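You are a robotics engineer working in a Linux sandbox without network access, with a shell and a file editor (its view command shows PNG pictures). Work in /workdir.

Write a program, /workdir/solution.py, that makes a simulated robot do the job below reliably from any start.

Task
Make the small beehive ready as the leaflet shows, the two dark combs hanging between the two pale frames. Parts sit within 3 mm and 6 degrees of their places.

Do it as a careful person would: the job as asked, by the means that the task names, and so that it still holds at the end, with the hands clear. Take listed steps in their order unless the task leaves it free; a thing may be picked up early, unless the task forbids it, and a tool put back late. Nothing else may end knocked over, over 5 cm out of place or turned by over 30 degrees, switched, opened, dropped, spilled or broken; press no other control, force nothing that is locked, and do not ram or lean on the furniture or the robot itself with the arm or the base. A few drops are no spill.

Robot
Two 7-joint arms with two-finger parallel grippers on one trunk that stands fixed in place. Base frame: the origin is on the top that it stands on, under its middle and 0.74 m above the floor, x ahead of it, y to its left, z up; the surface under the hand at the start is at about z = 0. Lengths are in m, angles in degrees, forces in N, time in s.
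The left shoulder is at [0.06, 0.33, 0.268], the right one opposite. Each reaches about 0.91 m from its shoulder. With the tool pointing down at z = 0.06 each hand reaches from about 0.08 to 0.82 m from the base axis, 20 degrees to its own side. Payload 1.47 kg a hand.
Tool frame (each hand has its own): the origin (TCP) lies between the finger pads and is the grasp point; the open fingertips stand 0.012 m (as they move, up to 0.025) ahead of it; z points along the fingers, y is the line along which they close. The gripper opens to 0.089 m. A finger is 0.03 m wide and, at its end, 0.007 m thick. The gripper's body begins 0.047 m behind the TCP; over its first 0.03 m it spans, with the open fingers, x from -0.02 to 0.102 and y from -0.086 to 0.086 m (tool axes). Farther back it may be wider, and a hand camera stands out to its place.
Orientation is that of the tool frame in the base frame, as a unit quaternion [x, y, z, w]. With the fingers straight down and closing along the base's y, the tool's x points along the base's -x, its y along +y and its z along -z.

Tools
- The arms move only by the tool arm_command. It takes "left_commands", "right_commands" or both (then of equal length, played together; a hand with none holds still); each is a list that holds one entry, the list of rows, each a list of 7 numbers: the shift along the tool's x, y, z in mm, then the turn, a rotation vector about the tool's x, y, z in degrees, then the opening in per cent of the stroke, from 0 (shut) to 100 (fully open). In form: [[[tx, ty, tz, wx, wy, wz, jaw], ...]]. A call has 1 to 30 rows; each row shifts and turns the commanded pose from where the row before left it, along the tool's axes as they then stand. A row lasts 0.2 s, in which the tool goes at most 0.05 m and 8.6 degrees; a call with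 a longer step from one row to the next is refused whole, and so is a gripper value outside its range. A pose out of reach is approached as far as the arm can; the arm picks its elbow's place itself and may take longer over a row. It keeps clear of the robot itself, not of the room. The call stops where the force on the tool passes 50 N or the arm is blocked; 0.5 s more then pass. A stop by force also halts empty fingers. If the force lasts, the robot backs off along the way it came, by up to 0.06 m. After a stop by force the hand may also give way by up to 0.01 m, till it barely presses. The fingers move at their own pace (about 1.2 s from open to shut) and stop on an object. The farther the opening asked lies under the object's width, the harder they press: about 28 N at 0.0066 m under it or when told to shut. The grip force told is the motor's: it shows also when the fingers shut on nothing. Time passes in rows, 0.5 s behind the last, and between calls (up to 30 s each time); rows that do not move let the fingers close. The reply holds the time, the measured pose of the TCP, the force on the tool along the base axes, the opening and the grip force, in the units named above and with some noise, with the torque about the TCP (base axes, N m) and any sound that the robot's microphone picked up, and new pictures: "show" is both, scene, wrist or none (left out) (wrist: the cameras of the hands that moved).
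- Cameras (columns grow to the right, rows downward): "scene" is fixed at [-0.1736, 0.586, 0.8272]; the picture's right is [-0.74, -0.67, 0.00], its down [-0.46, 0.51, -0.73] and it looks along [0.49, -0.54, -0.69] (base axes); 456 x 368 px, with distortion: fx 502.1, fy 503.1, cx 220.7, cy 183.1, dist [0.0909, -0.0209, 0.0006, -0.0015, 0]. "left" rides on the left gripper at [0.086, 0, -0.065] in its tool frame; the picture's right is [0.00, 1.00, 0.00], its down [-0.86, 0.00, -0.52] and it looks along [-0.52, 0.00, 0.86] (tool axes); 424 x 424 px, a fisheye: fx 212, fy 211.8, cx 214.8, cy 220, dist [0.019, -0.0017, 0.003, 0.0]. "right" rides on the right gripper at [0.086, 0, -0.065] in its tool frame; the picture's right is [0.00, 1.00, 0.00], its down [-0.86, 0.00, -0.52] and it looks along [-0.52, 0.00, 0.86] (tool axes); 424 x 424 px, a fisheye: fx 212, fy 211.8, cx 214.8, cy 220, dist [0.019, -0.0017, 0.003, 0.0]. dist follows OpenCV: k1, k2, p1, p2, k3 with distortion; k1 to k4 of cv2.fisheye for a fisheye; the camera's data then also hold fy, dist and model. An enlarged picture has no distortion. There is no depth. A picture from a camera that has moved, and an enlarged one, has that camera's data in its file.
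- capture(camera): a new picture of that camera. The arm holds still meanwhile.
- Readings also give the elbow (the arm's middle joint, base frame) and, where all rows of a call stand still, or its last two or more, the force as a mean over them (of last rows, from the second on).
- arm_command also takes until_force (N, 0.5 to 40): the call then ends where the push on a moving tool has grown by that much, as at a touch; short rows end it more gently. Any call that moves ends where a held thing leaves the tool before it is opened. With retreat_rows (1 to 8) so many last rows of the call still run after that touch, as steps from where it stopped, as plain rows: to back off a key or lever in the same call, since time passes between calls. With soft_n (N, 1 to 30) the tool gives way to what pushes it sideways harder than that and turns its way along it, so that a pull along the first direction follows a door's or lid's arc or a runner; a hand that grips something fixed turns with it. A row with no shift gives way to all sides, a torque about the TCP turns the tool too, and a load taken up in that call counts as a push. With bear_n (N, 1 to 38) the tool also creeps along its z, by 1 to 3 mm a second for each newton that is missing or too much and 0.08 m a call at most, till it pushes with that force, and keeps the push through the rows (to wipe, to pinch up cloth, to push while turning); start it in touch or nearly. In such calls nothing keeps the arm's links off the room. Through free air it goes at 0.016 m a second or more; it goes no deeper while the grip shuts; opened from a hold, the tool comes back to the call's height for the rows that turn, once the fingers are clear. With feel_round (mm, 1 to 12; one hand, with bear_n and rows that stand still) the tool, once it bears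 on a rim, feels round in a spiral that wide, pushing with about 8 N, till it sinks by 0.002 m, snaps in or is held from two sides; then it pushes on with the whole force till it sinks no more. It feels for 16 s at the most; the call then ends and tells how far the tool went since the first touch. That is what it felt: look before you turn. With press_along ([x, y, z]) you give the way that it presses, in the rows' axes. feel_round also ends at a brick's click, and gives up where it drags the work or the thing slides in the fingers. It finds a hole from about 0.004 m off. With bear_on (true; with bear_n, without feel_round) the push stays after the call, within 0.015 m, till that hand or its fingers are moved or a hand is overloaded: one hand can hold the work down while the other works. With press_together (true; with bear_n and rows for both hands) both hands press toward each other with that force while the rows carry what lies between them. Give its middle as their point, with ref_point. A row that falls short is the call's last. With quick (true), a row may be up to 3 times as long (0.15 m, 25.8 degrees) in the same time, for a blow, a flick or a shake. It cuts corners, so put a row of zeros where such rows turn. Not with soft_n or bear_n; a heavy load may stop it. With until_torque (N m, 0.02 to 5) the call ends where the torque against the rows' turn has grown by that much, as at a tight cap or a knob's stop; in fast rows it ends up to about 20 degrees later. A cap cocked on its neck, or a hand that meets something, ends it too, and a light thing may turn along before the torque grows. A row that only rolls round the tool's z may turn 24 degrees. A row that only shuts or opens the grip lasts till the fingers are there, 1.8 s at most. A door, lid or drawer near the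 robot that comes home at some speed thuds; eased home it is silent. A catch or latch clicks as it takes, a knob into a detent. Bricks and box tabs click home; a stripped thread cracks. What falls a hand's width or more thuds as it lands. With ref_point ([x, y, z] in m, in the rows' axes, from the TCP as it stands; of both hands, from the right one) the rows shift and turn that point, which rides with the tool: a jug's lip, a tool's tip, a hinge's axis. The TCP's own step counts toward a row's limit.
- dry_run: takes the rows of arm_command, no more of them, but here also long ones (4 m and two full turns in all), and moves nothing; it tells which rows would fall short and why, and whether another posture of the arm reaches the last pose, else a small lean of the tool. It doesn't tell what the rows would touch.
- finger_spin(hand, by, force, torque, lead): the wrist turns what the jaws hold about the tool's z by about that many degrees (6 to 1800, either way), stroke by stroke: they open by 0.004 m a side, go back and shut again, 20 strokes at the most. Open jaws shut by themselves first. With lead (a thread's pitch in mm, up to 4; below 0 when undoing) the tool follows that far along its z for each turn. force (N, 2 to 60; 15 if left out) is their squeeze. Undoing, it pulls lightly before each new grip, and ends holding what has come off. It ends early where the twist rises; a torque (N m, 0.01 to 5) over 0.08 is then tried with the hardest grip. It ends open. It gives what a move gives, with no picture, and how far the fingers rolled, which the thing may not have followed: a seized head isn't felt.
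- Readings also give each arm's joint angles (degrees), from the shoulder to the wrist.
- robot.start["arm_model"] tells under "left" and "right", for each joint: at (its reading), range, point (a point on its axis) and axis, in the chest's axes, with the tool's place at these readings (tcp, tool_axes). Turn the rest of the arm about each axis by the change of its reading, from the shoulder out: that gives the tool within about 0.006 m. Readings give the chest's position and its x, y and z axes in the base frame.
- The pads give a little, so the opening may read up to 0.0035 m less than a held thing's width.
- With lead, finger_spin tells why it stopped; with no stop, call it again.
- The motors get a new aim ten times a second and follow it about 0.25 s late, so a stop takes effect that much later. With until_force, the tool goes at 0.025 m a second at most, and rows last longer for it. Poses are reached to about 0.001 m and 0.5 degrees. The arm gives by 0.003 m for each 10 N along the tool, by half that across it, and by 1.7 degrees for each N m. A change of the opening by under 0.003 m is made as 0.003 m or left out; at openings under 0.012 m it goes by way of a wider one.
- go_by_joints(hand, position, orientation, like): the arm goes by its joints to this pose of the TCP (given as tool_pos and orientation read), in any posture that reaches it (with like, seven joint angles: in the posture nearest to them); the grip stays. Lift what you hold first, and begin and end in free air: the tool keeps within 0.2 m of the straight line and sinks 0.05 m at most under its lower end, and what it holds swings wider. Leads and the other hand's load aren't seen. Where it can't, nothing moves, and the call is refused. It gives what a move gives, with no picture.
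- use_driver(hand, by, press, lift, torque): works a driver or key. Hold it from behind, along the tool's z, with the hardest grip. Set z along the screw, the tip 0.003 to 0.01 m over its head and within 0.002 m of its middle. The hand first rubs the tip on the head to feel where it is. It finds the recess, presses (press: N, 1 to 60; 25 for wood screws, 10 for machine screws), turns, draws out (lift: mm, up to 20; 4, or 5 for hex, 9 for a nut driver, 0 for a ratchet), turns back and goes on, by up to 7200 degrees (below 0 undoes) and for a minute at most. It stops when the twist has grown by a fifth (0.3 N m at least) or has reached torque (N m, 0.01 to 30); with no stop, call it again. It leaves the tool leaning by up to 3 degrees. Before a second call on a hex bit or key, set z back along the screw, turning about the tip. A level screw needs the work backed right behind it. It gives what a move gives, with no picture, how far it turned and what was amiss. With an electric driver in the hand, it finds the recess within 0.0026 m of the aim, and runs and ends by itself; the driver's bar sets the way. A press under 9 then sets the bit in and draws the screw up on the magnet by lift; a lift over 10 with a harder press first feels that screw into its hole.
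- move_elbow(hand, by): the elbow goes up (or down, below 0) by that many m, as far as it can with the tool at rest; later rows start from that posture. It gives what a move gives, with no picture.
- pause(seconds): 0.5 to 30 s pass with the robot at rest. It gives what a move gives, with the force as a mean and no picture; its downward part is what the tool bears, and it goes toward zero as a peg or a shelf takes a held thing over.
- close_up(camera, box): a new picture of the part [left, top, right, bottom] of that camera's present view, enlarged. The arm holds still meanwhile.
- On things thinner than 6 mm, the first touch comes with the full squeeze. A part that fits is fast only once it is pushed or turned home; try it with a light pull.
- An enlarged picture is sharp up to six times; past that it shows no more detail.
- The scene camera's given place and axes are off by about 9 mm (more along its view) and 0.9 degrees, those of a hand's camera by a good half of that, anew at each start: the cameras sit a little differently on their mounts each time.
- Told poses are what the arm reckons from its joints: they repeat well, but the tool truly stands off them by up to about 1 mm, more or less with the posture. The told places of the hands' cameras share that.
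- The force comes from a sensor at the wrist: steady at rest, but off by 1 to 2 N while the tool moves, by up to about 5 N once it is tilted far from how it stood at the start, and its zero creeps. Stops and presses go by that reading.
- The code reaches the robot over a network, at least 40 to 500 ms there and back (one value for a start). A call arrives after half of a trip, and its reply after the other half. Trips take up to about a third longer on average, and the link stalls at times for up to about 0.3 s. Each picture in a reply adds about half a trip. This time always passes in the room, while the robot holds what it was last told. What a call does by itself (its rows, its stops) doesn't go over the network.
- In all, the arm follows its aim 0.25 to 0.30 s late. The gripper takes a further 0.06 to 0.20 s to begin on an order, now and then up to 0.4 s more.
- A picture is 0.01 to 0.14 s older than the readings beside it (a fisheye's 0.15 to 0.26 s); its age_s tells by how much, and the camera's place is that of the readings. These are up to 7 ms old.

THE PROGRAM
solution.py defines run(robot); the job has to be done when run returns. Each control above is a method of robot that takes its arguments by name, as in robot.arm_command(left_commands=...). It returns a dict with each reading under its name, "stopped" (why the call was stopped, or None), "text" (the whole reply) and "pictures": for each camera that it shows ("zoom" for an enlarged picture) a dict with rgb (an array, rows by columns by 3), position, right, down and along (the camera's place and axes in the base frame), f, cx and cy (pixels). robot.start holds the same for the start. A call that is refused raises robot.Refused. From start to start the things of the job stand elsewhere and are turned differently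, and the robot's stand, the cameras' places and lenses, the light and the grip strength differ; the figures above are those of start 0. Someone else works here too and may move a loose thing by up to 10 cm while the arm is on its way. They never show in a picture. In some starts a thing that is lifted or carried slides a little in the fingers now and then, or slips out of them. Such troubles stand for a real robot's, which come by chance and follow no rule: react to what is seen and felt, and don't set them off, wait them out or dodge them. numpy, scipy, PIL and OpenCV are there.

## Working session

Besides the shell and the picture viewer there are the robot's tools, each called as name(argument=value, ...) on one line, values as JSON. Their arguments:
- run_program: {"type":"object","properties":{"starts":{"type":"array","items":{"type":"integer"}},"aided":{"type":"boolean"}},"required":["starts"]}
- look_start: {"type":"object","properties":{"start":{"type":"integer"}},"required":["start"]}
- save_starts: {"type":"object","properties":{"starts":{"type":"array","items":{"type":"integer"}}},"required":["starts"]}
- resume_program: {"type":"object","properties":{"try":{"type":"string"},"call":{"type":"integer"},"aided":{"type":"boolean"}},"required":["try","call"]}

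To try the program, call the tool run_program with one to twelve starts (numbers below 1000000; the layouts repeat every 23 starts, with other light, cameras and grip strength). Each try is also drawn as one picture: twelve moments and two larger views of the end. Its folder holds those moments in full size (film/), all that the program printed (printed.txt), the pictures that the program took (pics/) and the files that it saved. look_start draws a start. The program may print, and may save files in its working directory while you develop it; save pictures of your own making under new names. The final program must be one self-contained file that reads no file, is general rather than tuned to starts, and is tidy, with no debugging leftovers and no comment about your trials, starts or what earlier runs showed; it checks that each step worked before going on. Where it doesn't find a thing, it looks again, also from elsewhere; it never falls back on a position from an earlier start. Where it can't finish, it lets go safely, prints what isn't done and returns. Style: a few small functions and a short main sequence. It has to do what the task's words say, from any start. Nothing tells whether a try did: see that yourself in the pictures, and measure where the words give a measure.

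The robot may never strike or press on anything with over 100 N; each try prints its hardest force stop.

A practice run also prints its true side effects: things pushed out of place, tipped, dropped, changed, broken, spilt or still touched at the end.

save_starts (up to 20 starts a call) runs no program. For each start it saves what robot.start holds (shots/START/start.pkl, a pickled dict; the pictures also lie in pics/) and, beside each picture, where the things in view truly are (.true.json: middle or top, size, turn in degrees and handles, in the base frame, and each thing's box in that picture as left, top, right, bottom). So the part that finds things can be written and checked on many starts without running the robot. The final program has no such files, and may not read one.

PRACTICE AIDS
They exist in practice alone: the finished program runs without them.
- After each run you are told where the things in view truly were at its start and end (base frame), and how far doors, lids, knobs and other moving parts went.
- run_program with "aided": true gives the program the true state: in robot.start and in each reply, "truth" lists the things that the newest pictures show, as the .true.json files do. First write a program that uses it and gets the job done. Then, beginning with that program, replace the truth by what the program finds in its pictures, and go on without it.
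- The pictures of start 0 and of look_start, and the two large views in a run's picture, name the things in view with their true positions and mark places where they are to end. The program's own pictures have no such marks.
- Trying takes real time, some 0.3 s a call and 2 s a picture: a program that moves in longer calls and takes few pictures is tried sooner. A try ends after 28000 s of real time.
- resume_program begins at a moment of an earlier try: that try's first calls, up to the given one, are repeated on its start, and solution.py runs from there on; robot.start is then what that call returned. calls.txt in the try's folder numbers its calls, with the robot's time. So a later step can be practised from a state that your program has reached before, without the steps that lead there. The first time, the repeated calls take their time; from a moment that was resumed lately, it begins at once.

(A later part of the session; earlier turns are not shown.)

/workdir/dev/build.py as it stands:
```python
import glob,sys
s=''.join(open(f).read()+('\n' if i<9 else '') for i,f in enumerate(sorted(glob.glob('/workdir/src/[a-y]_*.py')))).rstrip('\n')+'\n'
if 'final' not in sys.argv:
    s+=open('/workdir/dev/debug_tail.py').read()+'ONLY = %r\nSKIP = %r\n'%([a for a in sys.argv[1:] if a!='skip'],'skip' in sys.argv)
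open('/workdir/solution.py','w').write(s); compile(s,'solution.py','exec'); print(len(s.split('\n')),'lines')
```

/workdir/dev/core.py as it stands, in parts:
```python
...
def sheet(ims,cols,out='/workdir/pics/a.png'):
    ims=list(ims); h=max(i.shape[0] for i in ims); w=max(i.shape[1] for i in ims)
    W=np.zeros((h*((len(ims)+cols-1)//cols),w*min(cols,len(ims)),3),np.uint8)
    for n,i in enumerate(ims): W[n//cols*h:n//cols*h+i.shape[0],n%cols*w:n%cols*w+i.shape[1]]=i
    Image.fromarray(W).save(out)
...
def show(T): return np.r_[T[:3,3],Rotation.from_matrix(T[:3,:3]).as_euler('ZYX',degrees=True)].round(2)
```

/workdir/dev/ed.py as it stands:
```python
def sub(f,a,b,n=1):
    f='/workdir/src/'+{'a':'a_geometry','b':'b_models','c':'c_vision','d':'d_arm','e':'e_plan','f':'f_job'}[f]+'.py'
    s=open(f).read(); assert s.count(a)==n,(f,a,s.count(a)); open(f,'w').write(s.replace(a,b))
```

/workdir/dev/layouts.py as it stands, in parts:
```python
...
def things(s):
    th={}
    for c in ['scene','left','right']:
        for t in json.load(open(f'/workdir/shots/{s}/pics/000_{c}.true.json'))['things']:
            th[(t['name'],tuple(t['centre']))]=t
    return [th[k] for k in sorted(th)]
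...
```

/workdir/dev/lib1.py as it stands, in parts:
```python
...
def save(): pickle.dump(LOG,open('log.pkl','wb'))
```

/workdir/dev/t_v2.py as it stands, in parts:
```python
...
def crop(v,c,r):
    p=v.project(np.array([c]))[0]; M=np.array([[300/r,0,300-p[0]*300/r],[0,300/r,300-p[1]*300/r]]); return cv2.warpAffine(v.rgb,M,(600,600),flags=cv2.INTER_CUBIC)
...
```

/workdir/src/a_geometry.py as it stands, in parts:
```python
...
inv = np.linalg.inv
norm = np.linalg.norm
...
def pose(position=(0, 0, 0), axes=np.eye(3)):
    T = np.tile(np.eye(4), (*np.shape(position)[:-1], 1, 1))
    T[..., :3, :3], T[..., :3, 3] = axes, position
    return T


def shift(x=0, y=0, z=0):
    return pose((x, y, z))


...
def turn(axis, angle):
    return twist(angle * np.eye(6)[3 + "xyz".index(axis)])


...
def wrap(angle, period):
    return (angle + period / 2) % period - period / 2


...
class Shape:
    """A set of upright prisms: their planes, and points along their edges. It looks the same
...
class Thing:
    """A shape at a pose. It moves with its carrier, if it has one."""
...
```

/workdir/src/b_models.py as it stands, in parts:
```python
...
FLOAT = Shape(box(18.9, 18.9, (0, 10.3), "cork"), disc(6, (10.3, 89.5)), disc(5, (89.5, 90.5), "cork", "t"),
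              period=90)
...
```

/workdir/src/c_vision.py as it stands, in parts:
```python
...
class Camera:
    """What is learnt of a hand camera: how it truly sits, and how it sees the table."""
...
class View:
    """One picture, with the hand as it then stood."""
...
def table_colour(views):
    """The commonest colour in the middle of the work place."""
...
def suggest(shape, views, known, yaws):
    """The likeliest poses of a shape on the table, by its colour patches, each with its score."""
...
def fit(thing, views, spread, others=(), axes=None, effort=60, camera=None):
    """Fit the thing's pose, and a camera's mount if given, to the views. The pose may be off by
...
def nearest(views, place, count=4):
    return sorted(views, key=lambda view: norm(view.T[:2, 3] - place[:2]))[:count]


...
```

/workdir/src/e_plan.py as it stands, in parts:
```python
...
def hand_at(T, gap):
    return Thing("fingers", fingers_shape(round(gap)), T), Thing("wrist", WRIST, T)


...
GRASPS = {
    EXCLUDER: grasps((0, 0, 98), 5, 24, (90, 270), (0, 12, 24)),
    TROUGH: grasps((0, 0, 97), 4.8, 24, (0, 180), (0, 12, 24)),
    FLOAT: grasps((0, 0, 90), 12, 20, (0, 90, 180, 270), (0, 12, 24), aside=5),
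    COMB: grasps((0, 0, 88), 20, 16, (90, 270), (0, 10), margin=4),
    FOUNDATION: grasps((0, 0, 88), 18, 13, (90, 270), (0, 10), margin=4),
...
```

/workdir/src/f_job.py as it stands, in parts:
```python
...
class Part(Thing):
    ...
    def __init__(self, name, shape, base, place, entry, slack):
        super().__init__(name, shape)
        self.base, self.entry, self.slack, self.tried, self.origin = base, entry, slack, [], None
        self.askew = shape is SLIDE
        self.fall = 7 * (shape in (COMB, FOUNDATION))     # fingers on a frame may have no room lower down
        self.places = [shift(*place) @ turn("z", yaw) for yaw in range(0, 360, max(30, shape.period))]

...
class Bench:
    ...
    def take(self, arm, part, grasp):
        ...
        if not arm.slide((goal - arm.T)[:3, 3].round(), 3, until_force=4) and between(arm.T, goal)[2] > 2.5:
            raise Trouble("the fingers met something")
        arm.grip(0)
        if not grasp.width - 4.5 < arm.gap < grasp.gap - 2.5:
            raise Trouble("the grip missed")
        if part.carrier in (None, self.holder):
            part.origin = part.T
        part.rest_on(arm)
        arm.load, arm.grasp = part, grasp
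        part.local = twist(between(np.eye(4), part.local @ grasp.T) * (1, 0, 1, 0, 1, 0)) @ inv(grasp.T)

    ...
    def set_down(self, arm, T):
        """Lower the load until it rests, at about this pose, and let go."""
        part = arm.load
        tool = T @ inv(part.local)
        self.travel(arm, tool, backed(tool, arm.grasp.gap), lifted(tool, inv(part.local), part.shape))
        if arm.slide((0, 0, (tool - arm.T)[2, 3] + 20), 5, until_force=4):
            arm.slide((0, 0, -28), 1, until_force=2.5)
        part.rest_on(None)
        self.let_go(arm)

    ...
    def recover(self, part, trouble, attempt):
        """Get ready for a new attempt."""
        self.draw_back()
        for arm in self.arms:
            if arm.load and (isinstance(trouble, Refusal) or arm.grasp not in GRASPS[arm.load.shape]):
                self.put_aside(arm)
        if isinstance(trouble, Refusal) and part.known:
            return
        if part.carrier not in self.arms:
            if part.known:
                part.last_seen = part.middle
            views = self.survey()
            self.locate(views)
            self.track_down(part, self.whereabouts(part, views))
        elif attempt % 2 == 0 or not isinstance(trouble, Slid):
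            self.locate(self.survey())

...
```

```bash
cd /workdir/dev; cat data.py core.py; cat t_false.py | head -40; cat ../runs/038_start237/pics/207_zoom.json; ls ../runs/038_start237/pics | sort -n | head -80 | tr '\n' ' '; nproc; cat /workdir/src/e_plan.py | head -120
```

```text
import glob,pickle,json,numpy as np
from layouts import things
RUNS={int(r.split('start')[1])%23:r for r in sorted(glob.glob('/workdir/runs/01[012]_start*'))}
def survey(s): return pickle.load(open(RUNS[s]+'/log.pkl','rb'))
def truth(s):
    out=[]
    for t in [t for c in survey(s) for t in c['truth'] or []]+things(s):
        if not any(o['name']==t['name'] and np.linalg.norm(np.subtract(o['centre'],t['centre']))<.01 for o in out): out.append(t)
    return out
if __name__=='__main__':
    from vis import sheet
    import cv2
    for s in range(23): print(s,len(truth(s)),[(t['name'],t['centre'][:2],t['yaw']) for t in truth(s) if t['name'] in('leaflet','honey crock','cage holder','frame holder')])
    ims=[]
    for s in range(23):
        im=survey(s)[3 if s%2 else 7]['rgb'][:250,30:400].copy(); cv2.putText(im,str(s),(5,20),0,.7,(255,255,255),2); ims.append(im)
    sheet(ims,5)
import glob,sys
for f in sorted(glob.glob('/workdir/src/[a-y]_*.py')): exec(compile(open(f).read(),f,'exec'))
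np.set_printoptions(linewidth=200,suppress=True,precision=2)
from PIL import Image
def sheet(ims,cols,out='/workdir/pics/a.png'):
    ims=list(ims); h=max(i.shape[0] for i in ims); w=max(i.shape[1] for i in ims)
    W=np.zeros((h*((len(ims)+cols-1)//cols),w*min(cols,len(ims)),3),np.uint8)
    for n,i in enumerate(ims): W[n//cols*h:n//cols*h+i.shape[0],n%cols*w:n%cols*w+i.shape[1]]=i
    Image.fromarray(W).save(out)
def overlay(v,things,k=1.5,others=()):
    im=cv2.resize(v.rgb,None,fx=k,fy=k,interpolation=cv2.INTER_CUBIC)
    for t,c in zip(things,[(255,0,255),(0,255,255),(0,0,255)]*9):
        for p in (Trace(t,v,[o for o in (*things,*others) if o is not t]).pixels+.5)*k-.5: cv2.circle(im,tuple((p*16).astype(int)),10,c,-1,cv2.LINE_AA,4)
    return im
def show(T): return np.r_[T[:3,3],Rotation.from_matrix(T[:3,:3]).as_euler('ZYX',degrees=True)].round(2)
from drops import *
import time
def others(d): return [Thing(n,globals()[s],T) for n,s,T in d['others'] if s]
def cands(shape, views, known, centre, reach):
    evidence, thing, middle = Evidence(shape, views, known, centre, reach), Thing("", shape), pose(shape.middle)
    out=[]
    for T, flip in product(evidence.best(), (np.eye(4), *[turn(axis, 180) for axis in "xyz"])):
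        thing.T = T @ middle @ flip @ inv(middle)
        share = fit(thing, views, np.repeat((2, 150 / shape.radius), 3), known, effort=40)
        f=[share, evidence.colours(thing.T[None])[0], evidence.edges(thing.T[None], 1.5)[0], min(0, room(thing, known) + 2), min(0, footing(thing, known)), max(overlap(thing,o) for o in known)]
        out.append((np.array(f),thing.T))
    return out
W=np.array([4,1,2.7,.1,.06,0])
def best(c):
    c=[x for x in c if x[0][5]<.3 and np.isfinite(x[0]).all()]
    return max(c,key=lambda x:x[0]@W) if c else (np.zeros(6),np.eye(4))
if __name__=='__main__':
  rng=np.random.default_rng(1); res=[]
  S=['COMB','FOUNDATION','EXCLUDER','TROUGH','FLOAT','BUNG','SLIDE','CAGE','CROWN','ROOF']
  for n,(k,L,d) in enumerate(drops()):
    t=d['truth']
    if not t or len(d['close'])<2: continue
    c=np.multiply(t['centre'],1000); V=vs(L,d,d['close']); sh=globals()[d['shape']]; O=others(d)
    C=cands(sh,V,O,c+[10,-8,5],sh.radius+40); f,T=best(C); res.append((k,d['shape'],True,C,c,t['tilt']))
    print('true ',*k,d['shape'],f.round(2),'%.2f'%(f@W),flush=True)
    th=Thing('x',sh,T)
    for s in rng.choice([s for s in S if s!=d['shape']],2,replace=False):
        C=cands(globals()[s],V,O+[th],c+[10,-8,5],globals()[s].radius+40); f,_=best(C); res.append((k,s,False,C,c,0))
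        print('false',*k,s,f.round(2),'%.2f'%(f@W),flush=True)
    pickle.dump(res,open('/tmp/false.pkl','wb'))
{"position": [0.5565, 0.5484, 0.2433], "right": [-0.5288, -0.8488, -0.0014], "down": [-0.7258, 0.4514, 0.5191], "along": [-0.44, 0.2755, -0.8547], "f": 858.4, "cx": 208.7, "cy": 310.1, "age_s": 0.192}000_left.json 000_left.png 000_right.json 000_right.png 000_scene.json 000_scene.png 009_left.json 009_left.png 013_left.json 013_left.png 016_left.json 016_left.png 020_left.json 020_left.png 024_left.json 024_left.png 030_right.json 030_right.png 034_right.json 034_right.png 038_right.json 038_right.png 041_right.json 041_right.png 045_right.json 045_right.png 053_zoom.json 053_zoom.png 057_zoom.json 057_zoom.png 061_zoom.json 061_zoom.png 069_zoom.json 069_zoom.png 073_zoom.json 073_zoom.png 077_zoom.json 077_zoom.png 083_zoom.json 083_zoom.png 087_zoom.json 087_zoom.png 097_zoom.json 097_zoom.png 100_zoom.json 100_zoom.png 107_zoom.json 107_zoom.png 118_zoom.json 118_zoom.png 120_zoom.json 120_zoom.png 124_zoom.json 124_zoom.png 128_zoom.json 128_zoom.png 137_zoom.json 137_zoom.png 140_zoom.json 140_zoom.png 147_zoom.json 147_zoom.png 161_zoom.json 161_zoom.png 163_zoom.json 163_zoom.png 167_zoom.json 167_zoom.png 171_zoom.json 171_zoom.png 180_zoom.json 180_zoom.png 183_zoom.json 183_zoom.png 191_zoom.json 191_zoom.png 201_zoom.json 201_zoom.png 203_zoom.json 203_zoom.png 2

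# ---------------------------------------------------------------- planning

CARRY = 155     # whatever travels keeps above this height
HIGH = np.radians([-25, 0, 105, 0, 100])    # the middle joints in a high posture, tool down


def down(yaw, lean=0):
    """The tool pointing down; a positive lean puts its camera on the upper side."""
    return turn("z", yaw) @ turn("y", 180 + lean)


class Grasp:
    """The tool's pose on a part, given by where the middle of the fingertips lies."""

    def __init__(self, tips, width, cost=0, margin=6):
        self.T, self.width, self.cost = tips @ shift(z=-fingertip(width)), width, cost
        self.gap = max(14, round(width + margin))


def grasps(top, width, depth, yaws, leans, aside=0, margin=8, cost=0, T=np.eye(4)):
    """Grasps from above whose lowest corner reaches that deep under the point top."""
    return [Grasp(T @ shift(*top) @ shift(z=(15 - aside) * abs(np.sin(np.radians(lean))) - depth)
                  @ down(yaw, lean) @ shift(x=aside * np.sign(lean)), width, cost + max(lean, -1.5 * lean), margin)
            for yaw in yaws for lean in sorted({*leans, *np.negative(leans)})]


def room(mover, things):
    """The least distance from a thing to the table and to other things."""
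    points = mover.points
    least = points[:, 2].min()
    for thing in things:
        near = points[thing.distance_to_box(points) < 30]
        if len(near):
            theirs = thing.points[mover.distance_to_box(thing.points) < 30]
            least = min(least, thing.distance(near).min(), mover.distance(theirs).min(initial=30))
    return least


def hand_at(T, gap):
    return Thing("fingers", fingers_shape(round(gap)), T), Thing("wrist", WRIST, T)


def lowest(*things):
    return min(thing.points[:, 2].min() for thing in things)


def backed(T, gap):
    """The pose drawn back along the tool till the hand is over everything."""
    return T @ shift(z=-max(60, (CARRY - lowest(*hand_at(T, gap))) / max(0.25, -T[2, 2])))


def lifted(T, grasp, shape):
    """The pose raised till the hand and its load are over everything."""
    load = Thing("load", shape, T @ inv(grasp))
    return shift(z=max(25, CARRY - lowest(load, *hand_at(T, 20)))) @ T


def posture(chain, poses, bend=0.6):
    """The easiest (effort, last angles) with which the arm passes through these poses, bent at least so far."""
    best = np.inf, None
    for angles in chain.seeds(poses[0]):
        least = worst = 90 * (angles[5] < 0)
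        for T in poses:
            angles = chain.solve(T, angles) if worst < best[0] else None
            if angles is None or angles[3] < bend or (gap := chain.camera_gap(angles)) < 105:
                break
            elbow, roll = np.degrees(angles[[3, 6]])
            worst = max(worst, least + max(elbow - 160, 140 - 2 * elbow, 0) + max(abs(roll) - 140, 0) / 3
                        + 2 * max(130 - gap, 0))
        else:
            best = min(best, (worst, angles), key=lambda way: way[0])
    return best


def strain(chain, poses, gap, things):
    """How awkward it is to pass through these poses; infinite where the arm can't."""
    effort, angles = posture(chain, poses, 0.95)
    if angles is None:
        return np.inf
    fingers, wrist = (min(room(part, [*things, chain.neighbour]) for part in parts)
                      for parts in zip(*[hand_at(T, gap) for T in poses]))
    if fingers < -1 or wrist < 4:
        return np.inf
    return effort + 3 * max(0, 8 - fingers) + 1.5 * max(0, 30 - wrist) + 5 * max(0, 16 - wrist)


def approach(shape, T, grasp):
    """The tool's poses round a part at T: gripping, near, with the part lifted, and drawn back."""
    tool = T @ grasp.T
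    return tool, tool @ shift(z=-50), lifted(tool, grasp.T, shape), backed(tool, grasp.gap)


def station(chain, shape, T, grasp, things):
    """The strain of taking up or setting down a part at T."""
    if (T @ grasp.T)[2, 2] > -0.25 or room(hand_at(T @ grasp.T, grasp.width)[0], things) < -1:
        return np.inf
    return strain(chain, approach(shape, T, grasp), grasp.gap, things)


def choose(arms, shape, start, choices, goals, things, failed=()):
    """The easiest (strain, arm, grasp, goal) to bring a part from start to one of the goals."""
    best = np.inf, None, None, None
    for grasp, arm in product(sorted(choices, key=lambda g: g.cost), arms):
        cost = grasp.cost + 40 * failed.count((arm, grasp))
        if cost < best[0]:
            cost += station(arm.chain, shape, start, grasp, things)
        for goal in goals if cost < best[0] else ():
            total = cost + station(arm.chain, shape, goal, grasp, things)
            if total < best[0]:
                best = total, arm, grasp, goal
    return best


def free_spots(shape, T, things):
    """Poses on the bare table for a part that is tilted as in T, those between the arms first."""
    rest = shift(*-apply(T, shape.middle)[:2], -apply(T, shape.points)[:, 2].min()) @ T
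    places = sorted(product(range(220, 521, 30), range(-420, 421, 30), [0]),
                    key=lambda place: norm(np.subtract(place, (380, 0, 0))))
    gaps = np.min([thing.distance_to_box(places) for thing in things], axis=0)
```

```bash
cd /workdir/dev; cat > t_yaw.py <<'E'
from core import *
import json,time
from PIL import Image
d='/workdir/runs/038_start237/pics/'
cam=Camera()
MOUNT=pose((86,0,-65),np.transpose([[0,1,0],[-.86,0,-.52],[-.52,0,.86]]))
def load(n,gap=89):
    j=json.load(open(d+n+'.json')); j['rgb']=np.array(Image.open(d+n+'.png').convert('RGB'))
    v=View(j,cam,None); T=v.told@inv(MOUNT); T[:3,:3]=Rotation.from_matrix(T[:3,:3]).as_matrix()
    v.hand=hand_at(T,gap)[0]; return v
wide=[load(n+'_left') for n in '009 013 016 020 024'.split()]
cam.table=table_colour(wide); print(cam.table)
A,B=load('207_zoom',20),load('210_zoom',20)
t=Thing('f',FLOAT)
for yaw in range(0,90,8):
    t.T=shift(488,595,0)@turn('z',yaw); t0=time.time()
    s=fit(t,[A],(4,4,2,.3,.3,4),effort=100); a=show(t.T)
    s2=fit(t,[B],(4,4,2,.3,.3,4),effort=100); b=show(t.T)
    t.T=shift(488,595,0)@turn('z',yaw)
    s3=fit(t,nearest(wide,t.middle),(5,5,3,0,0,10.8),effort=20)
    print(yaw,'%.2f'%s,a,'%.2f'%s2,b,'wide %.2f'%s3,show(t.T),'%.1f'%(time.time()-t0))
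for sc,T in suggest(FLOAT,wide,[],range(0,90,18)): print(round(sc,2),show(T))
t.T=shift(488,595,0); sheet([cv2.resize(v.rgb,None,fx=1.8,fy=1.8) for v in wide[:3]],3)
E
./py t_yaw.py
```

```text
[153. 139. 122.]
0 0.59 [475.41 597.89   0.53   2.51   0.5    0.38] 0.67 [475.11 598.24  -0.01   3.28   0.63   0.42] wide 0.76 [472.85 594.39  -0.02  -0.1    0.     0.  ] 1.0
8 0.51 [478.26 597.49   2.57   3.58  -0.65   0.48] 0.67 [475.1  598.27  -0.22   3.27   0.53   0.38] wide 0.75 [472.69 594.45  -0.05   0.8    0.     0.  ] 0.5
16 0.51 [476.18 597.26   1.39   9.25   0.29   0.17] 0.69 [475.07 598.25  -0.15   3.26   0.6    0.38] wide 0.75 [472.58 594.41  -0.04   1.34   0.     0.  ] 0.6
24 0.46 [476.72 596.9    1.8   18.28   0.1    0.02] 0.49 [477.1  597.11   1.37   9.42   0.02   0.06] wide 0.75 [472.81 594.43   0.01   0.7    0.     0.  ] 0.5
32 0.45 [476.38 597.18   1.64  26.79   0.18   0.23] 0.47 [476.27 597.64   0.94  27.11   0.2    0.4 ] wide 0.75 [472.52 594.47  -0.03   2.04   0.     0.  ] 0.5
40 0.45 [476.4  597.18   1.41  41.44   0.08   0.18] 0.45 [476.35 597.53   0.94  37.18   0.12   0.35] wide 0.55 [472.57 594.09   0.29  40.38   0.     0.  ] 0.5
48 0.46 [476.68 596.98   1.64  49.4    0.05   0.06] 0.46 [476.59 597.37   1.01  49.33   0.02   0.22] wide 0.54 [472.28 594.22   0.33  56.13   0.     0.  ] 0.5
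56 0.46 [476.84 596.86   1.72  58.67   0.05  -0.02] 0.46 [477.1  597.11   1.2   65.75  -0.03  -0.03] wide 0.54 [472.27 594.29   0.    64.28   0.     0.  ] 0.5
64 0.46 [476.59 597.12   1.58  65.33  -0.02   0.14] 0.48 [477.16 597.1    1.32  65.68  -0.05  -0.01] wide 0.74 [472.95 594.35   0.03  88.44   0.     0.  ] 0.6
72 0.44 [476.59 596.97   1.68  75.37   0.03   0.15] 0.47 [477.48 596.7    1.7   85.16   0.1   -0.06] wide 0.76 [472.88 594.35   0.04  89.64   0.     0.  ] 0.5
80 0.54 [476.14 597.28   1.42  89.68  -0.15   0.34] 0.68 [475.13 598.24  -0.04  93.21  -0.4    0.6 ] wide 0.76 [472.97 594.35   0.02  89.29   0.     0.  ] 0.5
88 0.53 [476.33 597.15   1.41  89.57  -0.06   0.22] 0.68 [475.1  598.26  -0.13  93.27  -0.39   0.59] wide 0.76 [472.83 594.38   0.    89.85   0.     0.  ] 0.5
0.38 [492. 366.   0.  54.   0.   0.]
0.37 [471. 585.   0.  72.   0.   0.]
0.21 [657. 252.   0.   0.   0.   0.]
0.2 [ 357. -351.    0.    0.    0.    0.]
```

```bash
cd /workdir/dev; grep -n "rests" ../src/*.py; cat layouts.py | head -30; cat > t_yaw2.py <<'E'
from core import *
import json,time
from layouts import things
MOUNT=pose((86,0,-65),np.transpose([[0,1,0],[-.86,0,-.52],[-.52,0,.86]]))
def load(f,cam,gap=89):
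    j=json.load(open(f)); j['rgb']=np.array(Image.open(f[:-5]+'.png').convert('RGB'))
    v=View(j,cam,None); T=v.told@inv(MOUNT); T[:3,:3]=Rotation.from_matrix(T[:3,:3]).as_matrix()
    v.hand=hand_at(T,gap)[0]; return v
for r in sorted(glob.glob('/workdir/runs/%s_start*'%sys.argv[1])):
    s=int(r.split('start')[1]); views=[]
    for side in ('left','right'):
        cam=Camera(); fs=sorted(glob.glob(r+'/pics/*_%s.json'%side),key=lambda f:int(f.split('/')[-1].split('_')[0]))[1:6]
        V=[load(f,cam) for f in fs]; cam.table=table_colour(V); views+=V
    S=suggest(Shape(*FLOAT.solids,period=90),views,[],range(0,90,18))
    for tr in things(s%23):
        if 'float' not in tr['name']: continue
        c=np.multiply(tr['centre'],1000); near=[(sc,T) for sc,T in S if norm(T[:2,3]-c[:2])<25]
        if not near: print(s,'none'); continue
        t=Thing('f',FLOAT); out=[]
        for y in (0,30,60):
            t.T=near[0][1]@turn('z',y); sh=fit(t,nearest(views,t.middle),(5,5,3,0,0,10.8),effort=20)
            out.append((round(float(sh),2),round(float(wrap(show(t.T)[3]-tr['yaw'],90)))))
        print(s,'guess off %d'%wrap(show(near[0][1])[3]-tr['yaw'],90),out,'BEST',max(out),flush=True)
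E
(./py t_yaw2.py 037 > /tmp/y37 &  ./py t_yaw2.py 038 > /tmp/y38; wait); cat /tmp/y37 /tmp/y38
```

```text
../src/a_geometry.py:70:    when turned by period, lies in one of the poses rests, and shows patches from above."""
../src/a_geometry.py:72:    def __init__(self, *solids, density=2, period=360, rests=(np.eye(4),), patches=None):
../src/a_geometry.py:73:        self.solids, self.period, self.rests, self.patches = solids, period, rests, {}
../src/b_models.py:48:              rests=(ON_KNOB, ON_LEDGE), patches=[box(25, 28, (0, 13), "yellow")])
../src/c_vision.py:208:    return [(score, shift(*place) @ turn("z", yaw) @ rest) for score, place, yaw in best for rest in shape.rests]
../src/f_job.py:283:        """Lower the load until it rests, at about this pose, and let go."""
import json,pickle,numpy as np
def things(s):
    th={}
    for c in ['scene','left','right']:
        for t in json.load(open(f'/workdir/shots/{s}/pics/000_{c}.true.json'))['things']:
            th[(t['name'],tuple(t['centre']))]=t
    return [th[k] for k in sorted(th)]
if __name__=='__main__':
    import cv2
    W=np.full((4*400,6*400,3),255,np.uint8)
    for s in range(24):
        im=np.full((400,400,3),255,np.uint8)
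        P=lambda p:(int(200-p[1]*200),int(260-p[0]*200))
        st=pickle.load(open(f'/workdir/shots/{s}/start.pkl','rb'))
        for t in things(s):
            a=np.radians(t['yaw']);R=np.array([[np.cos(a),-np.sin(a)],[np.sin(a),np.cos(a)]])
            pts=[P(np.array(t['centre'][:2])+R@(np.array(q)*t['size'][:2])/2) for q in [(1,1),(1,-1),(-1,-1),(-1,1)]]
            col={'hive box':(0,140,0),'comb frame':(0,0,200),'hive roof':(80,80,80),'crown board':(0,150,200),'entrance slide':(0,200,255),'feeder trough':(200,0,0),'cork float':(0,80,140),'queen cage':(255,0,255),'feed bung':(200,200,0)}.get(t['name'],(150,150,150))
            cv2.polylines(im,[np.array(pts)],True,col,1,cv2.LINE_AA)
            if t['name']=='hive box':
                cv2.line(im,P(t['centre']),P(np.array(t['centre'][:2])+R@[.12,0]),(0,0,255))
                cv2.line(im,P(t['centre']),P(np.array(t['centre'][:2])+R@[0,-.1]),(0,200,255),2)
        for y in(.33,-.33): cv2.circle(im,P((.06,y)),8,(0,0,0))
        for h in('left','right'): cv2.drawMarker(im,P(st[h+'_tool_pos']),(0,0,0))
        cv2.putText(im,str(s),(10,30),0,1,(0,0,0))
        W[s//6*400:s//6*400+400,s%6*400:s%6*400+400]=im
    W=np.vstack([W[i*400:i*400+300] for i in range(4)])
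    cv2.imwrite('/workdir/pics/layouts.png',W)
    for s in range(26):
        n=[t['name'] for t in things(s)]
212 guess off 5 [(0.5, 3), (0.43, -44), (0.51, -12)] BEST (0.51, -12)
212 guess off 7 [(0.61, 0), (0.52, -37), (0.61, -1)] BEST (0.61, 0)
213 guess off 11 [(0.72, 1), (0.58, 24), (0.73, 0)] BEST (0.73, 0)
213 guess off -8 [(0.63, -1), (0.63, 0), (0.49, -30)] BEST (0.63, 0)
214 guess off -21 [(0.56, -1), (0.57, 0), (0.44, -42)] BEST (0.57, 0)
214 guess off -2 [(0.5, 0), (0.5, 2), (0.49, -2)] BEST (0.5, 2)
215 guess off 6 [(0.59, 1), (0.49, 25), (0.49, -19)] BEST (0.59, 1)
215 guess off -2 [(0.5, 0), (0.4, 18), (0.4, -26)] BEST (0.5, 0)
216 guess off 3 [(0.69, -1), (0.58, 13), (0.69, -2)] BEST (0.69, -1)
216 guess off 0 [(0.72, 0), (0.71, 1), (0.71, 0)] BEST (0.72, 0)
217 guess off -11 [(0.66, -4), (0.65, 2), (0.56, -43)] BEST (0.66, -4)
217 guess off -9 [(0.75, 0), (0.75, 0), (0.53, -34)] BEST (0.75, 0)
218 guess off 37 [(0.39, 44), (0.46, -14), (0.48, -2)] BEST (0.48, -2)
218 guess off -5 [(0.49, -3), (0.49, 8), (0.45, 35)] BEST (0.49, 8)
219 guess off -9 [(0.77, 0), (0.77, 1), (0.68, -15)] BEST (0.77, 1)
219 guess off -4 [(0.75, 1), (0.76, 2), (0.6, -29)] BEST (0.76, 2)
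220 guess off -20 [(0.76, 0), (0.76, 0), (0.75, 2)] BEST (0.76, 0)
220 guess off -2 [(0.8, 0), (0.8, 1), (0.81, -1)] BEST (0.81, -1)
222 guess off -3 [(0.58, 0), (0.58, 3), (0.58, -3)] BEST (0.58, 3)
222 guess off -3 [(0.66, -1), (0.66, 0), (0.63, -2)] BEST (0.66, 0)
223 guess off 0 [(0.74, -3), (0.73, 0), (0.74, -4)] BEST (0.74, -3)
223 guess off -5 [(0.59, 0), (0.58, 0), (0.44, -28)] BEST (0.59, 0)
225 guess off -22 [(0.51, -22), (0.55, -2), (0.5, 33)] BEST (0.55, -2)
225 guess off -20 [(0.61, -3), (0.62, -1), (0.59, 4)] BEST (0.62, -1)
221 guess off -7 [(0.77, -1), (0.77, -1), (0.59, -44)] BEST (0.77, -1)
221 guess off -9 [(0.76, -1), (0.76, -1), (0.62, 43)] BEST (0.76, -1)
224 guess off 4 [(0.51, 4), (0.5, 3), (0.52, -2)] BEST (0.52, -2)
224 guess off 4 [(0.5, 2), (0.46, 14), (0.46, -10)] BEST (0.5, 2)
226 guess off 10 [(0.58, 1), (0.48, 27), (0.59, 1)] BEST (0.59, 1)
226 guess off 3 [(0.68, 0), (0.67, 4), (0.68, -2)] BEST (0.68, 0)
227 guess off 2 [(0.59, 0), (0.59, 1), (0.59, -2)] BEST (0.59, 1)
227 guess off 4 [(0.61, 0), (0.48, 28), (0.6, -2)] BEST (0.61, 0)
228 guess off -3 [(0.76, -1), (0.75, 0), (0.71, -5)] BEST (0.76, -1)
228 guess off 5 [(0.75, -1), (0.67, 13), (0.76, -3)] BEST (0.76, -3)
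229 guess off 0 [(0.75, 0), (0.55, 4), (0.46, -20)] BEST (0.75, 0)
229 guess off 26 [(0.4, 18), (0.36, -32), (0.64, -1)] BEST (0.64, -1)
230 guess off -1 [(0.58, -2), (0.56, 7), (0.58, -4)] BEST (0.58, -2)
230 guess off -1 [(0.65, 0), (0.66, 1), (0.65, -1)] BEST (0.66, 1)
231 guess off -8 [(0.71, -1), (0.71, 1), (0.59, -38)] BEST (0.71, 1)
231 guess off 8 [(0.64, 0), (0.43, 40), (0.63, 0)] BEST (0.64, 0)
232 guess off 9 [(0.77, 1), (0.61, -42), (0.77, 1)] BEST (0.77, 1)
232 guess off 6 [(0.63, 0), (0.55, 12), (0.63, -1)] BEST (0.63, 0)
233 guess off 0 [(0.62, 2), (0.58, 7), (0.54, -16)] BEST (0.62, 2)
233 guess off 5 [(0.51, -3), (0.42, 30), (0.51, -4)] BEST (0.51, -3)
234 guess off -2 [(0.68, 0), (0.68, 0), (0.5, -22)] BEST (0.68, 0)
234 guess off -10 [(0.8, -1), (0.8, 0), (0.64, 44)] BEST (0.8, 0)
237 guess off -21 [(0.76, -4), (0.75, -2), (0.56, -40)] BEST (0.76, -4)
237 guess off -2 [(0.67, 2), (0.58, 15), (0.65, -3)] BEST (0.67, 2)
```

```bash
cd /workdir/dev; cat > /tmp/e.py <<'E'
from ed import sub
sub('f','''        self.base, self.entry, self.slack, self.tried, self.origin = base, entry, slack, [], None
''','''        self.base, self.entry, self.slack = base, entry, slack
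        self.tried, self.origin, self.puts = [], None, 0     # grasps tried, where it lay, tries with this grip
''')
sub('f','''        arm.load, arm.grasp = part, grasp
''','''        arm.load, arm.grasp, part.puts = part, grasp, 0
''')
sub('f','''        part = arm.load
        place = min(part.places''','''        part = arm.load
        part.puts += 1
        place = min(part.places''')
sub('f','''            if arm.load and (isinstance(trouble, Refusal) or arm.grasp not in GRASPS[arm.load.shape]):
''','''            if arm.load and (isinstance(trouble, Refusal) or part.puts > 3 or arm.grasp not in GRASPS[part.shape]):
''')
E
./py /tmp/e.py; cat debug_tail.py; cat ../runs/03*/printed.txt | grep -v '^ ' | grep ': ' | uniq -c | sort -rn | head -12
```

```text
# ================================================================ development logging
import pickle, time, traceback, sys
np.set_printoptions(linewidth=200, suppress=True, precision=1)
_L = dict(views=[], fits=[], lines=[]); _S = dict(clock=0, bench=None, truth=None, depth=0)
def _show(T): return np.r_[T[:3, 3], Rotation.from_matrix(T[:3, :3]).as_euler('ZYX', degrees=True)].round(1)
def _say(*a): _L['lines'].append('%6.1f ' % _S['clock'] + ' '.join(map(str, a)))
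_NM = {'pale frame': 'foundation frame', 'comb': 'comb frame', 'float': 'cork float', 'roof': 'hive roof'}
def _watch(arm, truth):
    p = arm.load
    if not p: _S[arm.name] = None; return
    tr = [t for t in truth if t['name'] == _NM.get(p.name, p.name)]
    if not tr: return
    t = min(tr, key=lambda t: norm(np.multiply(t['centre'], 1000) - p.middle)); c = apply(inv(arm.T), np.multiply(t['centre'], 1000))
    old = _S.get(arm.name)
    if old is None or old[0] is not p or norm(c - old[1]) > 2.2:
        _S[arm.name] = p, c
        if old and old[0] is p: _say('SLIP', p.name, 'by', c - old[1], 'tilt', t['tilt'], 'dyaw %.0f' % wrap(t['yaw'] - _show(p.T)[3], min(p.shape.period, 180)), 'z %.0f' % (1000 * t['centre'][2]))
_call = Arm.call
def _call2(self, control, **kw):
    load, self.load = self.load, None
    try: r = _call(self, control, **kw)
    finally: self.load = load
    _S['clock'] = r['clock']
    if r.get('truth'): _S['truth'] = r['truth']; _watch(self, r['truth'])
    if control in ('arm_command', 'go_by_joints'):
        rows = kw.get(self.name + '_commands', [[]])[0]
        sound = [l for l in r['text'].split('\n') if 'sound' in l.lower() or 'heard' in l.lower()]
        _say('   ', self.name[0], control[:2], len(rows), kw.get('until_force', ''), _show(self.T), 'gap %.1f' % self.gap, 'F', np.array(r[self.name + '_contact_force']),
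             np.degrees(self.angles).round().astype(int) if control[0] == 'g' else '', 'STOP ' + r['stopped'].replace('the force on the tool changed by as much as was asked', 'touch').replace('stopped in ', '').split(';')[0] if r['stopped'] else '', *sound)
    if self.load and self.gap < self.grasp.width / 2: raise Trouble("it slipped out of the fingers")
    return r
Arm.call = _call2
_vinit = View.__init__
def _vinit2(self, picture, camera, hand):
    _vinit(self, picture, camera, hand); self.n = len(_L['views'])
    p = dict(picture); p['rgb'] = cv2.imencode('.png', np.ascontiguousarray(p['rgb']))[1]
    arm = next((a for a in (_S['bench'].arms if _S['bench'] else []) if a.camera is camera), None)
    _L['views'].append(dict(picture=p, T=hand.T, gap=arm.gap if arm else 89, arm=arm and arm.name, clock=_S['clock'], truth=_S['truth']))
View.__init__ = _vinit2
_names = {id(v): k for k, v in list(globals().items()) if isinstance(v, Shape)}
_fit = fit
def fit(thing, views, spread, others=(), axes=None, effort=60, camera=None):
    T0 = thing.T; m0 = [v.camera.mount for v in views]
    q = _fit(thing, views, spread, others, axes, effort, camera)
    if not _S['depth']:
        A = shift(*apply(T0, thing.shape.middle)) if axes is None else axes
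        _say('fit#%d%s' % (len(_L['fits']), '*' if effort else ''), thing.name, [v.n for v in views], 'share %.2f' % q, 'd', between(A, thing.T @ inv(T0) @ A), 'at', _show(thing.T),
             between(np.eye(4), camera.mount).round(2) if camera else '')
        _L['fits'].append(dict(name=thing.name, shape=_names.get(id(thing.shape), 'HOLDER'), T0=T0, T=thing.T, views=[v.n for v in views], spread=spread, axes=axes, effort=effort, told=[(v.told, v.hand.T) for v in views], share=q, m0=m0,
            mounts=[v.camera.mount for v in views], tables=[v.camera.table for v in views], others=[(o.name, _names.get(id(o.shape)), o.T) for o in others if o is not thing]))
    return q
_find = find
def find(thing, views, *a, **k):
    _S['depth'] += 1; t = time.process_time()
    try: q = _find(thing, views, *a, **k)
    finally: _S['depth'] -= 1
    _say('find', thing.name, 'share %.2f' % q, None if thing.local is None else _show(thing.T), '%.1fs' % (time.process_time() - t)); return q
_hunt = hunt
def hunt(shape, views, known, centre, reach):
    _S['depth'] += 1; t = time.process_time()
    try: q, T = _hunt(shape, views, known, centre, reach); thing = Thing(_S['part'], shape, T)
    finally: _S['depth'] -= 1
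    tr = [x for v in views for x in _L['views'][v.n]['truth'] or [] if x['name'] == _NM.get(thing.name, thing.name)]
    x = min(tr, key=lambda x: norm(np.multiply(x['centre'], 1000) - centre)) if tr else None
    _say('hunt fit#%d' % len(_L['fits']), thing.name, [v.n for v in views], 'near', centre.round(), 'score %.2f' % q, thing.known and (thing.middle.round(), 'tilt %.0f' % np.degrees(np.arccos(thing.T[2, 2]))), 'true', x and (x['centre'], x['tilt']))
    _L['fits'].append(dict(name=thing.name, shape=_names[id(thing.shape)], T=thing.T, views=[v.n for v in views], centre=centre, reach=reach, share=q,
        mounts=[v.camera.mount for v in views], tables=[v.camera.table for v in views], others=[(o.name, _names.get(id(o.shape)), o.T) for o in known]))
    return q, T
def _trace(name):
    f = getattr(Bench, name)
    def g(self, *a):
        _say('--', name, *['%s(w%.0f c%.0f)' % ('grasp' if x in GRASPS[a[1].shape if name == 'pick' else a[0].shape] else 'side' if x in SIDE_EDGES else 'pinch', x.width, x.cost) if isinstance(x, Grasp) else getattr(x, 'name', '') for x in a]); return f(self, *a)
    setattr(Bench, name, g)
for _n in ('hand_over', 'relay', 'push', 'pick', 'put_aside'): _trace(_n)
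_tinit = Trouble.__init__
def _tinit2(self, *a): _tinit(self, *a); _say('TROUBLE', *a)
Trouble.__init__ = _tinit2
_binit = Bench.__init__
def _binit2(self, robot):
    _binit(self, robot); _S['bench'] = self
    if ONLY: self.parts = [p for p in self.parts if p.name.split()[-1] in ONLY]
Bench.__init__ = _binit2
_install = Bench.install
def _install2(self, part):
    _S['part'] = part.name; _say('=====', part.name, None if part.local is None else _show(part.T))
    try: _install(self, part)
    except Trouble:
        if part is self.slide and not any(a.load for a in self.arms) and SKIP: return
        raise
    e = min((between(p, inv(part.base.T) @ part.T) for p in part.places), key=lambda e: abs(e[5])); _say('done', part.name, e)
Bench.install = _install2
_run = run
class _Spy:
    def __init__(s, robot): s.r = robot
    def __getattr__(s, k):
        f = getattr(s.r, k)
        if k not in ('capture', 'close_up'): return f
        def g(**kw):
            r = f(**kw); _S['truth'] = r.get('truth'); return r
        return g
def run(robot):
    try: _run(_Spy(robot))
    except Exception as e:
        _say(traceback.format_exc() if not isinstance(e, Trouble) else ''); print('ENDED', repr(e), traceback.format_exc().split('\n')[-5:-2] if not isinstance(e, Trouble) else '')
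    finally:
        pickle.dump(_L, open('log.pkl', 'wb')); open('log.txt', 'w').write('\n'.join(_L['lines']) + '\n')
      8 float: it met something
      8 entrance slide: the right arm can't reach there
      8 entrance slide: no arm can take it
      8 entrance slide: no arm can take it
      8 crown board: it is not to be seen
      7 queen cage: no arm can reach it
      7 entrance slide: it is not to be seen
      5 entrance slide: the right arm has no free way
      5 entrance slide: the fingers met something
      3 queen excluder: no arm can reach it
      3 float: the right arm has no free way
      3 float: it slipped out of the fingers
```

```bash
cd /workdir/dev; python3 build.py excluder trough float
```

```text
1855 lines
```

run_program(starts=[237])

```text
start 237: the program ran to its end; ended at 689 s after 344 calls; force stops 0; side effects: none; picture: runs/039_start237/film.png
truly, at the start (base frame, m): hive box middle [0.314, 0.2, 0.06], turned -164.0 degrees; foundation frame middle [0.28, 0.42, 0.062], turned -90.0 degrees; comb frame middle [0.28, 0.5, 0.062], turned -90.0 degrees; comb frame middle [0.28, 0.38, 0.062], turned -90.0 degrees; foundation frame middle [0.28, 0.46, 0.062], turned -90.0 degrees; queen excluder middle [0.28, 0.548, 0.061], turned -90.0 degrees; entrance slide middle [0.174, 0.472, 0.005], turned -176.0 degrees; feeder trough middle [0.412, 0.416, 0.049], turned -11.0 degrees; cork float middle [0.484, 0.596, 0.045], turned 93.0 degrees; cork float middle [0.502, 0.367, 0.045], turned -124.0 degrees; crown board middle [0.271, -0.065, 0.012], turned -91.0 degrees; queen cage middle [0.054, 0.079, 0.027], turned -138.0 degrees; feed bung middle [0.365, -0.347, 0.01], turned -174.0 degrees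; hive roof middle [0.47, -0.11, 0.029], turned -103.0 degrees; frame holder middle [0.28, 0.48, 0.051], turned -90.0 degrees; leaflet middle [0.672, 0.304, 0.133], turned -83.0 degrees
truly, at the end (base frame, m): hive box middle [0.314, 0.2, 0.06], turned -164.0 degrees; foundation frame middle [0.28, 0.42, 0.062], turned -90.0 degrees; comb frame middle [0.28, 0.5, 0.062], turned -90.0 degrees; comb frame middle [0.28, 0.38, 0.062], turned -90.0 degrees; foundation frame middle [0.28, 0.46, 0.062], turned -90.0 degrees; queen excluder middle [0.271, 0.173, 0.061], turned 15.0 degrees; entrance slide middle [0.174, 0.472, 0.005], turned -176.0 degrees; feeder trough middle [0.238, 0.165, 0.061], turned 16.0 degrees; cork float middle [0.246, 0.14, 0.061], turned 105.0 degrees; cork float middle [0.232, 0.188, 0.061], turned -74.0 degrees; crown board middle [0.271, -0.065, 0.012], turned -91.0 degrees; queen cage middle [0.054, 0.079, 0.027], turned -138.0 degrees; feed bung middle [0.365, -0.347, 0.01], turned -174.0 degrees; hive roof middle [0.47, -0.11, 0.029], turned -103.0 degrees; cherry jar middle [0.265, -0.94, 0.041], turned -10.0 degrees; boiler thermometer middle [0.39, -0.98, 0.102], turned -90.0 degrees
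float: it met something
float: it met something
float: it met something
float: it met something
```

```bash
cd /workdir/dev; cat > /tmp/e.py <<'E'
from ed import sub
sub('b','''              period=90)
''','''              period=90, rests=[turn("z", yaw) for yaw in (0, 30, 60)])     # its stem fits at any turn
''')
E
./py /tmp/e.py; python3 build.py final; awk 'length>120' ../solution.py; cat chk.py tol.py; head -c 600 end37.txt; python3 chk.py 038 29
```

```text
1745 lines
import glob,sys,json,re,numpy as np,cv2
from PIL import Image
run=sys.argv[1]; back=int(sys.argv[2]); over=dict(map(lambda s:map(int,s.split(':')),sys.argv[3:]))
ims=[]
for d in sorted(glob.glob('/workdir/runs/%s_start*'%run)):
    s=int(d.split('start')[1])
    fs=sorted(glob.glob(d+'/pics/*.png'),key=lambda f:int(f.split('/')[-1].split('_')[0]))
    f=fs[-over.get(s,back)]; im=cv2.resize(np.array(Image.open(f).convert('RGB')),(400,400),interpolation=cv2.INTER_AREA)
    cv2.putText(im,'%d %s'%(s,f.split('/')[-1][:-4]),(4,16),0,0.55,(255,255,0),2); ims.append(im)
W=np.zeros((1200,1600,3),np.uint8)
for n,i in enumerate(ims): W[n//4*400:n//4*400+400,n%4*400:n%4*400+400]=i
Image.fromarray(W).save('/workdir/pics/a.png')
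import numpy as np,sys
from collections import defaultdict
P=dict(F=[(23,0),(-85,0)],C=[(-13,0),(-49,0)],X=[(48,0)],T=[(81.5,0)],L=[(81.5,25),(81.5,-25)],S=[(-40,-77.5)],W=[(0,0)],Q=[(-31.2,0)],B=[(81.6,0)],R=[(0,0)])
per=dict(F=180,C=180,X=180,T=180,L=90,S=360,W=360,R=180)
al=defaultdict(list)
for line in open(sys.argv[1]):
    s,*it=[x.split() for x in line.split(';')]
    h=np.array(it[0][1:],float); a=np.radians(h[2]); Rm=np.array([[np.cos(a),np.sin(a)],[-np.sin(a),np.cos(a)]])
    out=[]
    for k,*v in it[1:]:
        v=np.array(v,float); p=Rm@(v[:2]-h[:2])+(0,-14.5); e=min((p-q for q in P[k]),key=np.linalg.norm)
        dy=(v[2]-h[2]+per[k]/2)%per[k]-per[k]/2 if k in per else 0
        al[k].append([*e,dy]); out.append('%s%.1f'%(k,np.linalg.norm(e)))
    print(s[0],*out)
for k,v in al.items(): v=np.array(v); print(k,len(v),'mean',v.mean(0).round(1),'sd',v.std(0).round(1),'max',abs(v).max(0).round(1))
212;H 349 -192 91;F 335 -277 90;C 335 -241 90;C 335 -205 -89;F 333 -169 90;X 334 -143 91;S 413 -231 90;T 333 -110 90;L 358 -109 90;L 310 -109 0;W 334 -192 90;Q 334 -222 0;B 333 -110 0;R 334 -192 -90
213;H 217 88 -103;F 226 63 -103;C 234 98 -103;C 242 133 -103;F 250 167 -103;T 212 4 -103;L 190 9 76;W 231 85 -103;B 211 7 0;R 232 85 -104
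214;H 314 200 -164;W 318 186 -164;Q 347 195 0;B 240 164 0;R 318 186 -165
215;H 277 -25 4;F 191 -17 4;C 264 -12 -176;C 227 -15 -176;F 299 -8 4;X 324 -7 -176;S 242 -91 4;T 357 -5 -176;L 355 20 -85;L 360 -31 5;W 277 -11 4;B 359 -5 0;R 276 -9 -176
216;H 263 -207 89;F
```

View /workdir/pics/a.png

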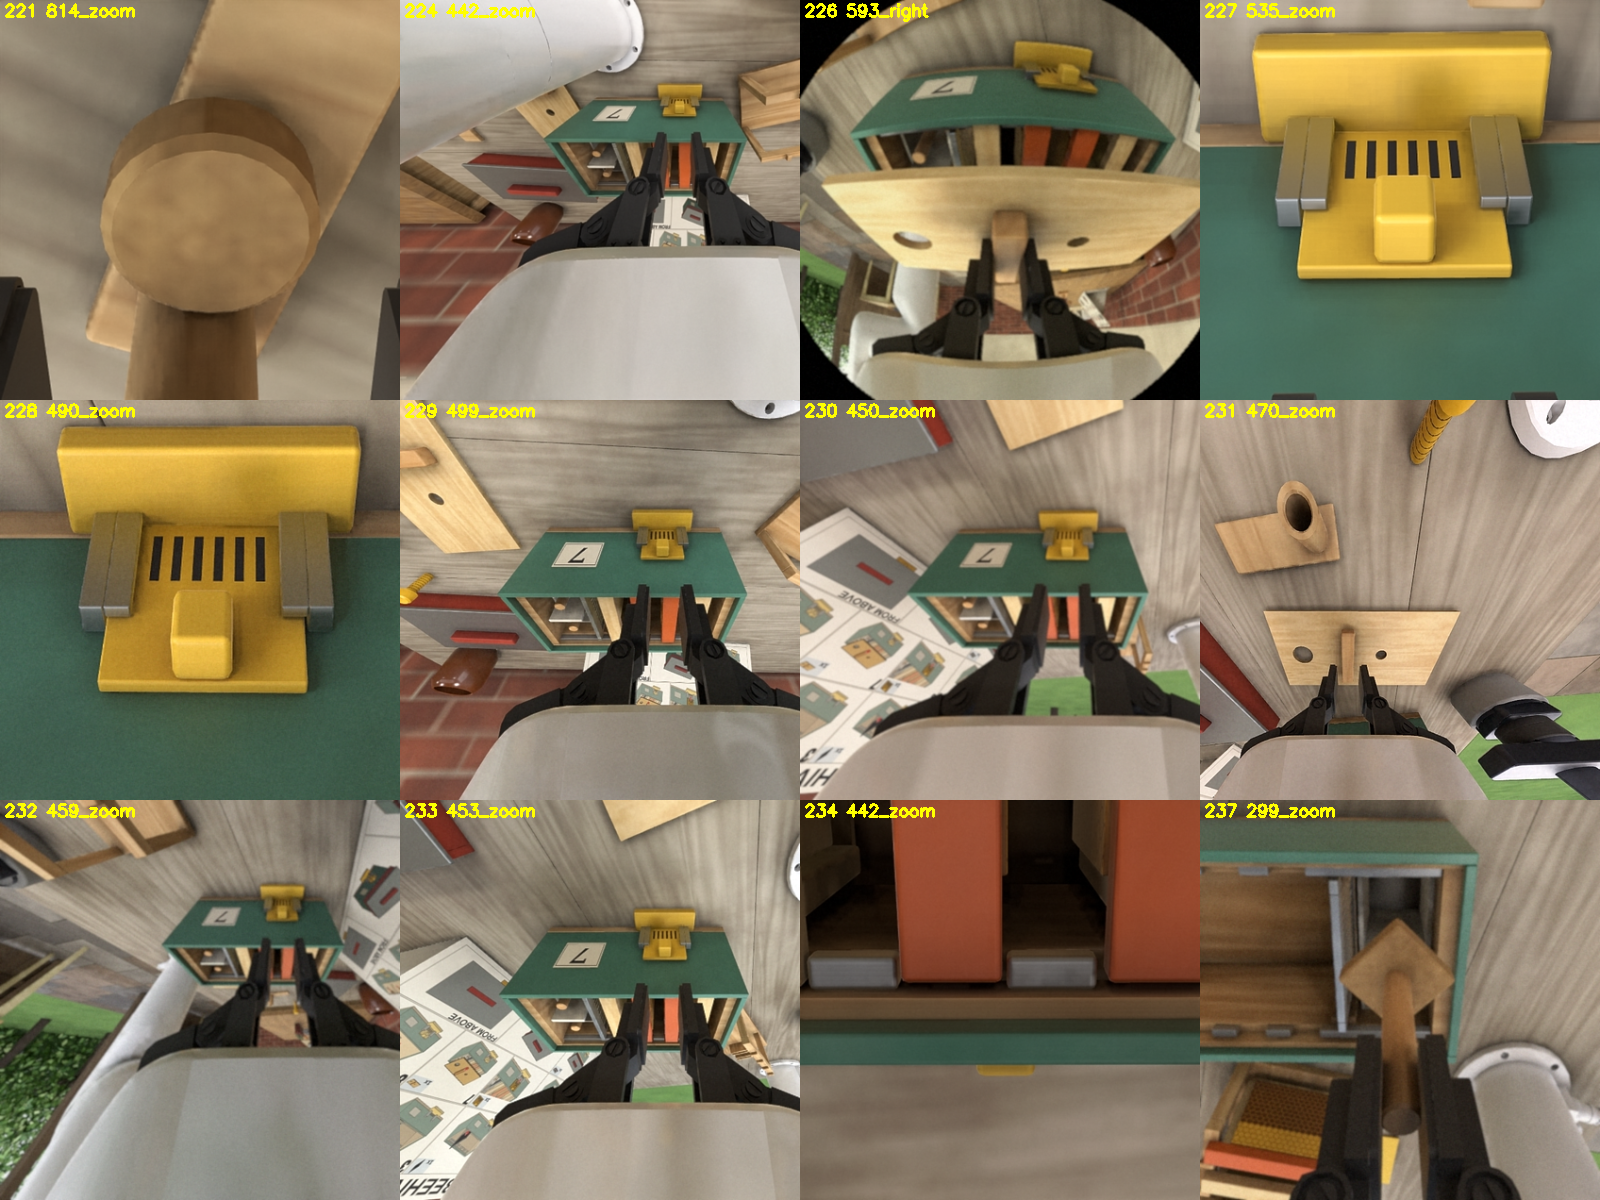

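```bash
cd /workdir/dev; python3 chk.py 038 29 221:42 226:29 227:30 228:30 231:31 234:31; cp ../pics/a.png /tmp/a1.png; python3 chk.py 038 8; python3 -c "
from PIL import Image
a=Image.open('/tmp/a1.png'); b=Image.open('/workdir/pics/a.png')
W=Image.new('RGB',(1600,1300))
for n,k in enumerate((0,3,4,7,10)): W.paste(a.crop((k%4*400,k//4*400,k%4*400+400,k//4*400+400)).resize((320,320)),(n*320,0))
W.paste(b.resize((1300,975)),(0,325)); W.save('/workdir/pics/a.png')"
```

```text
(no output)
```

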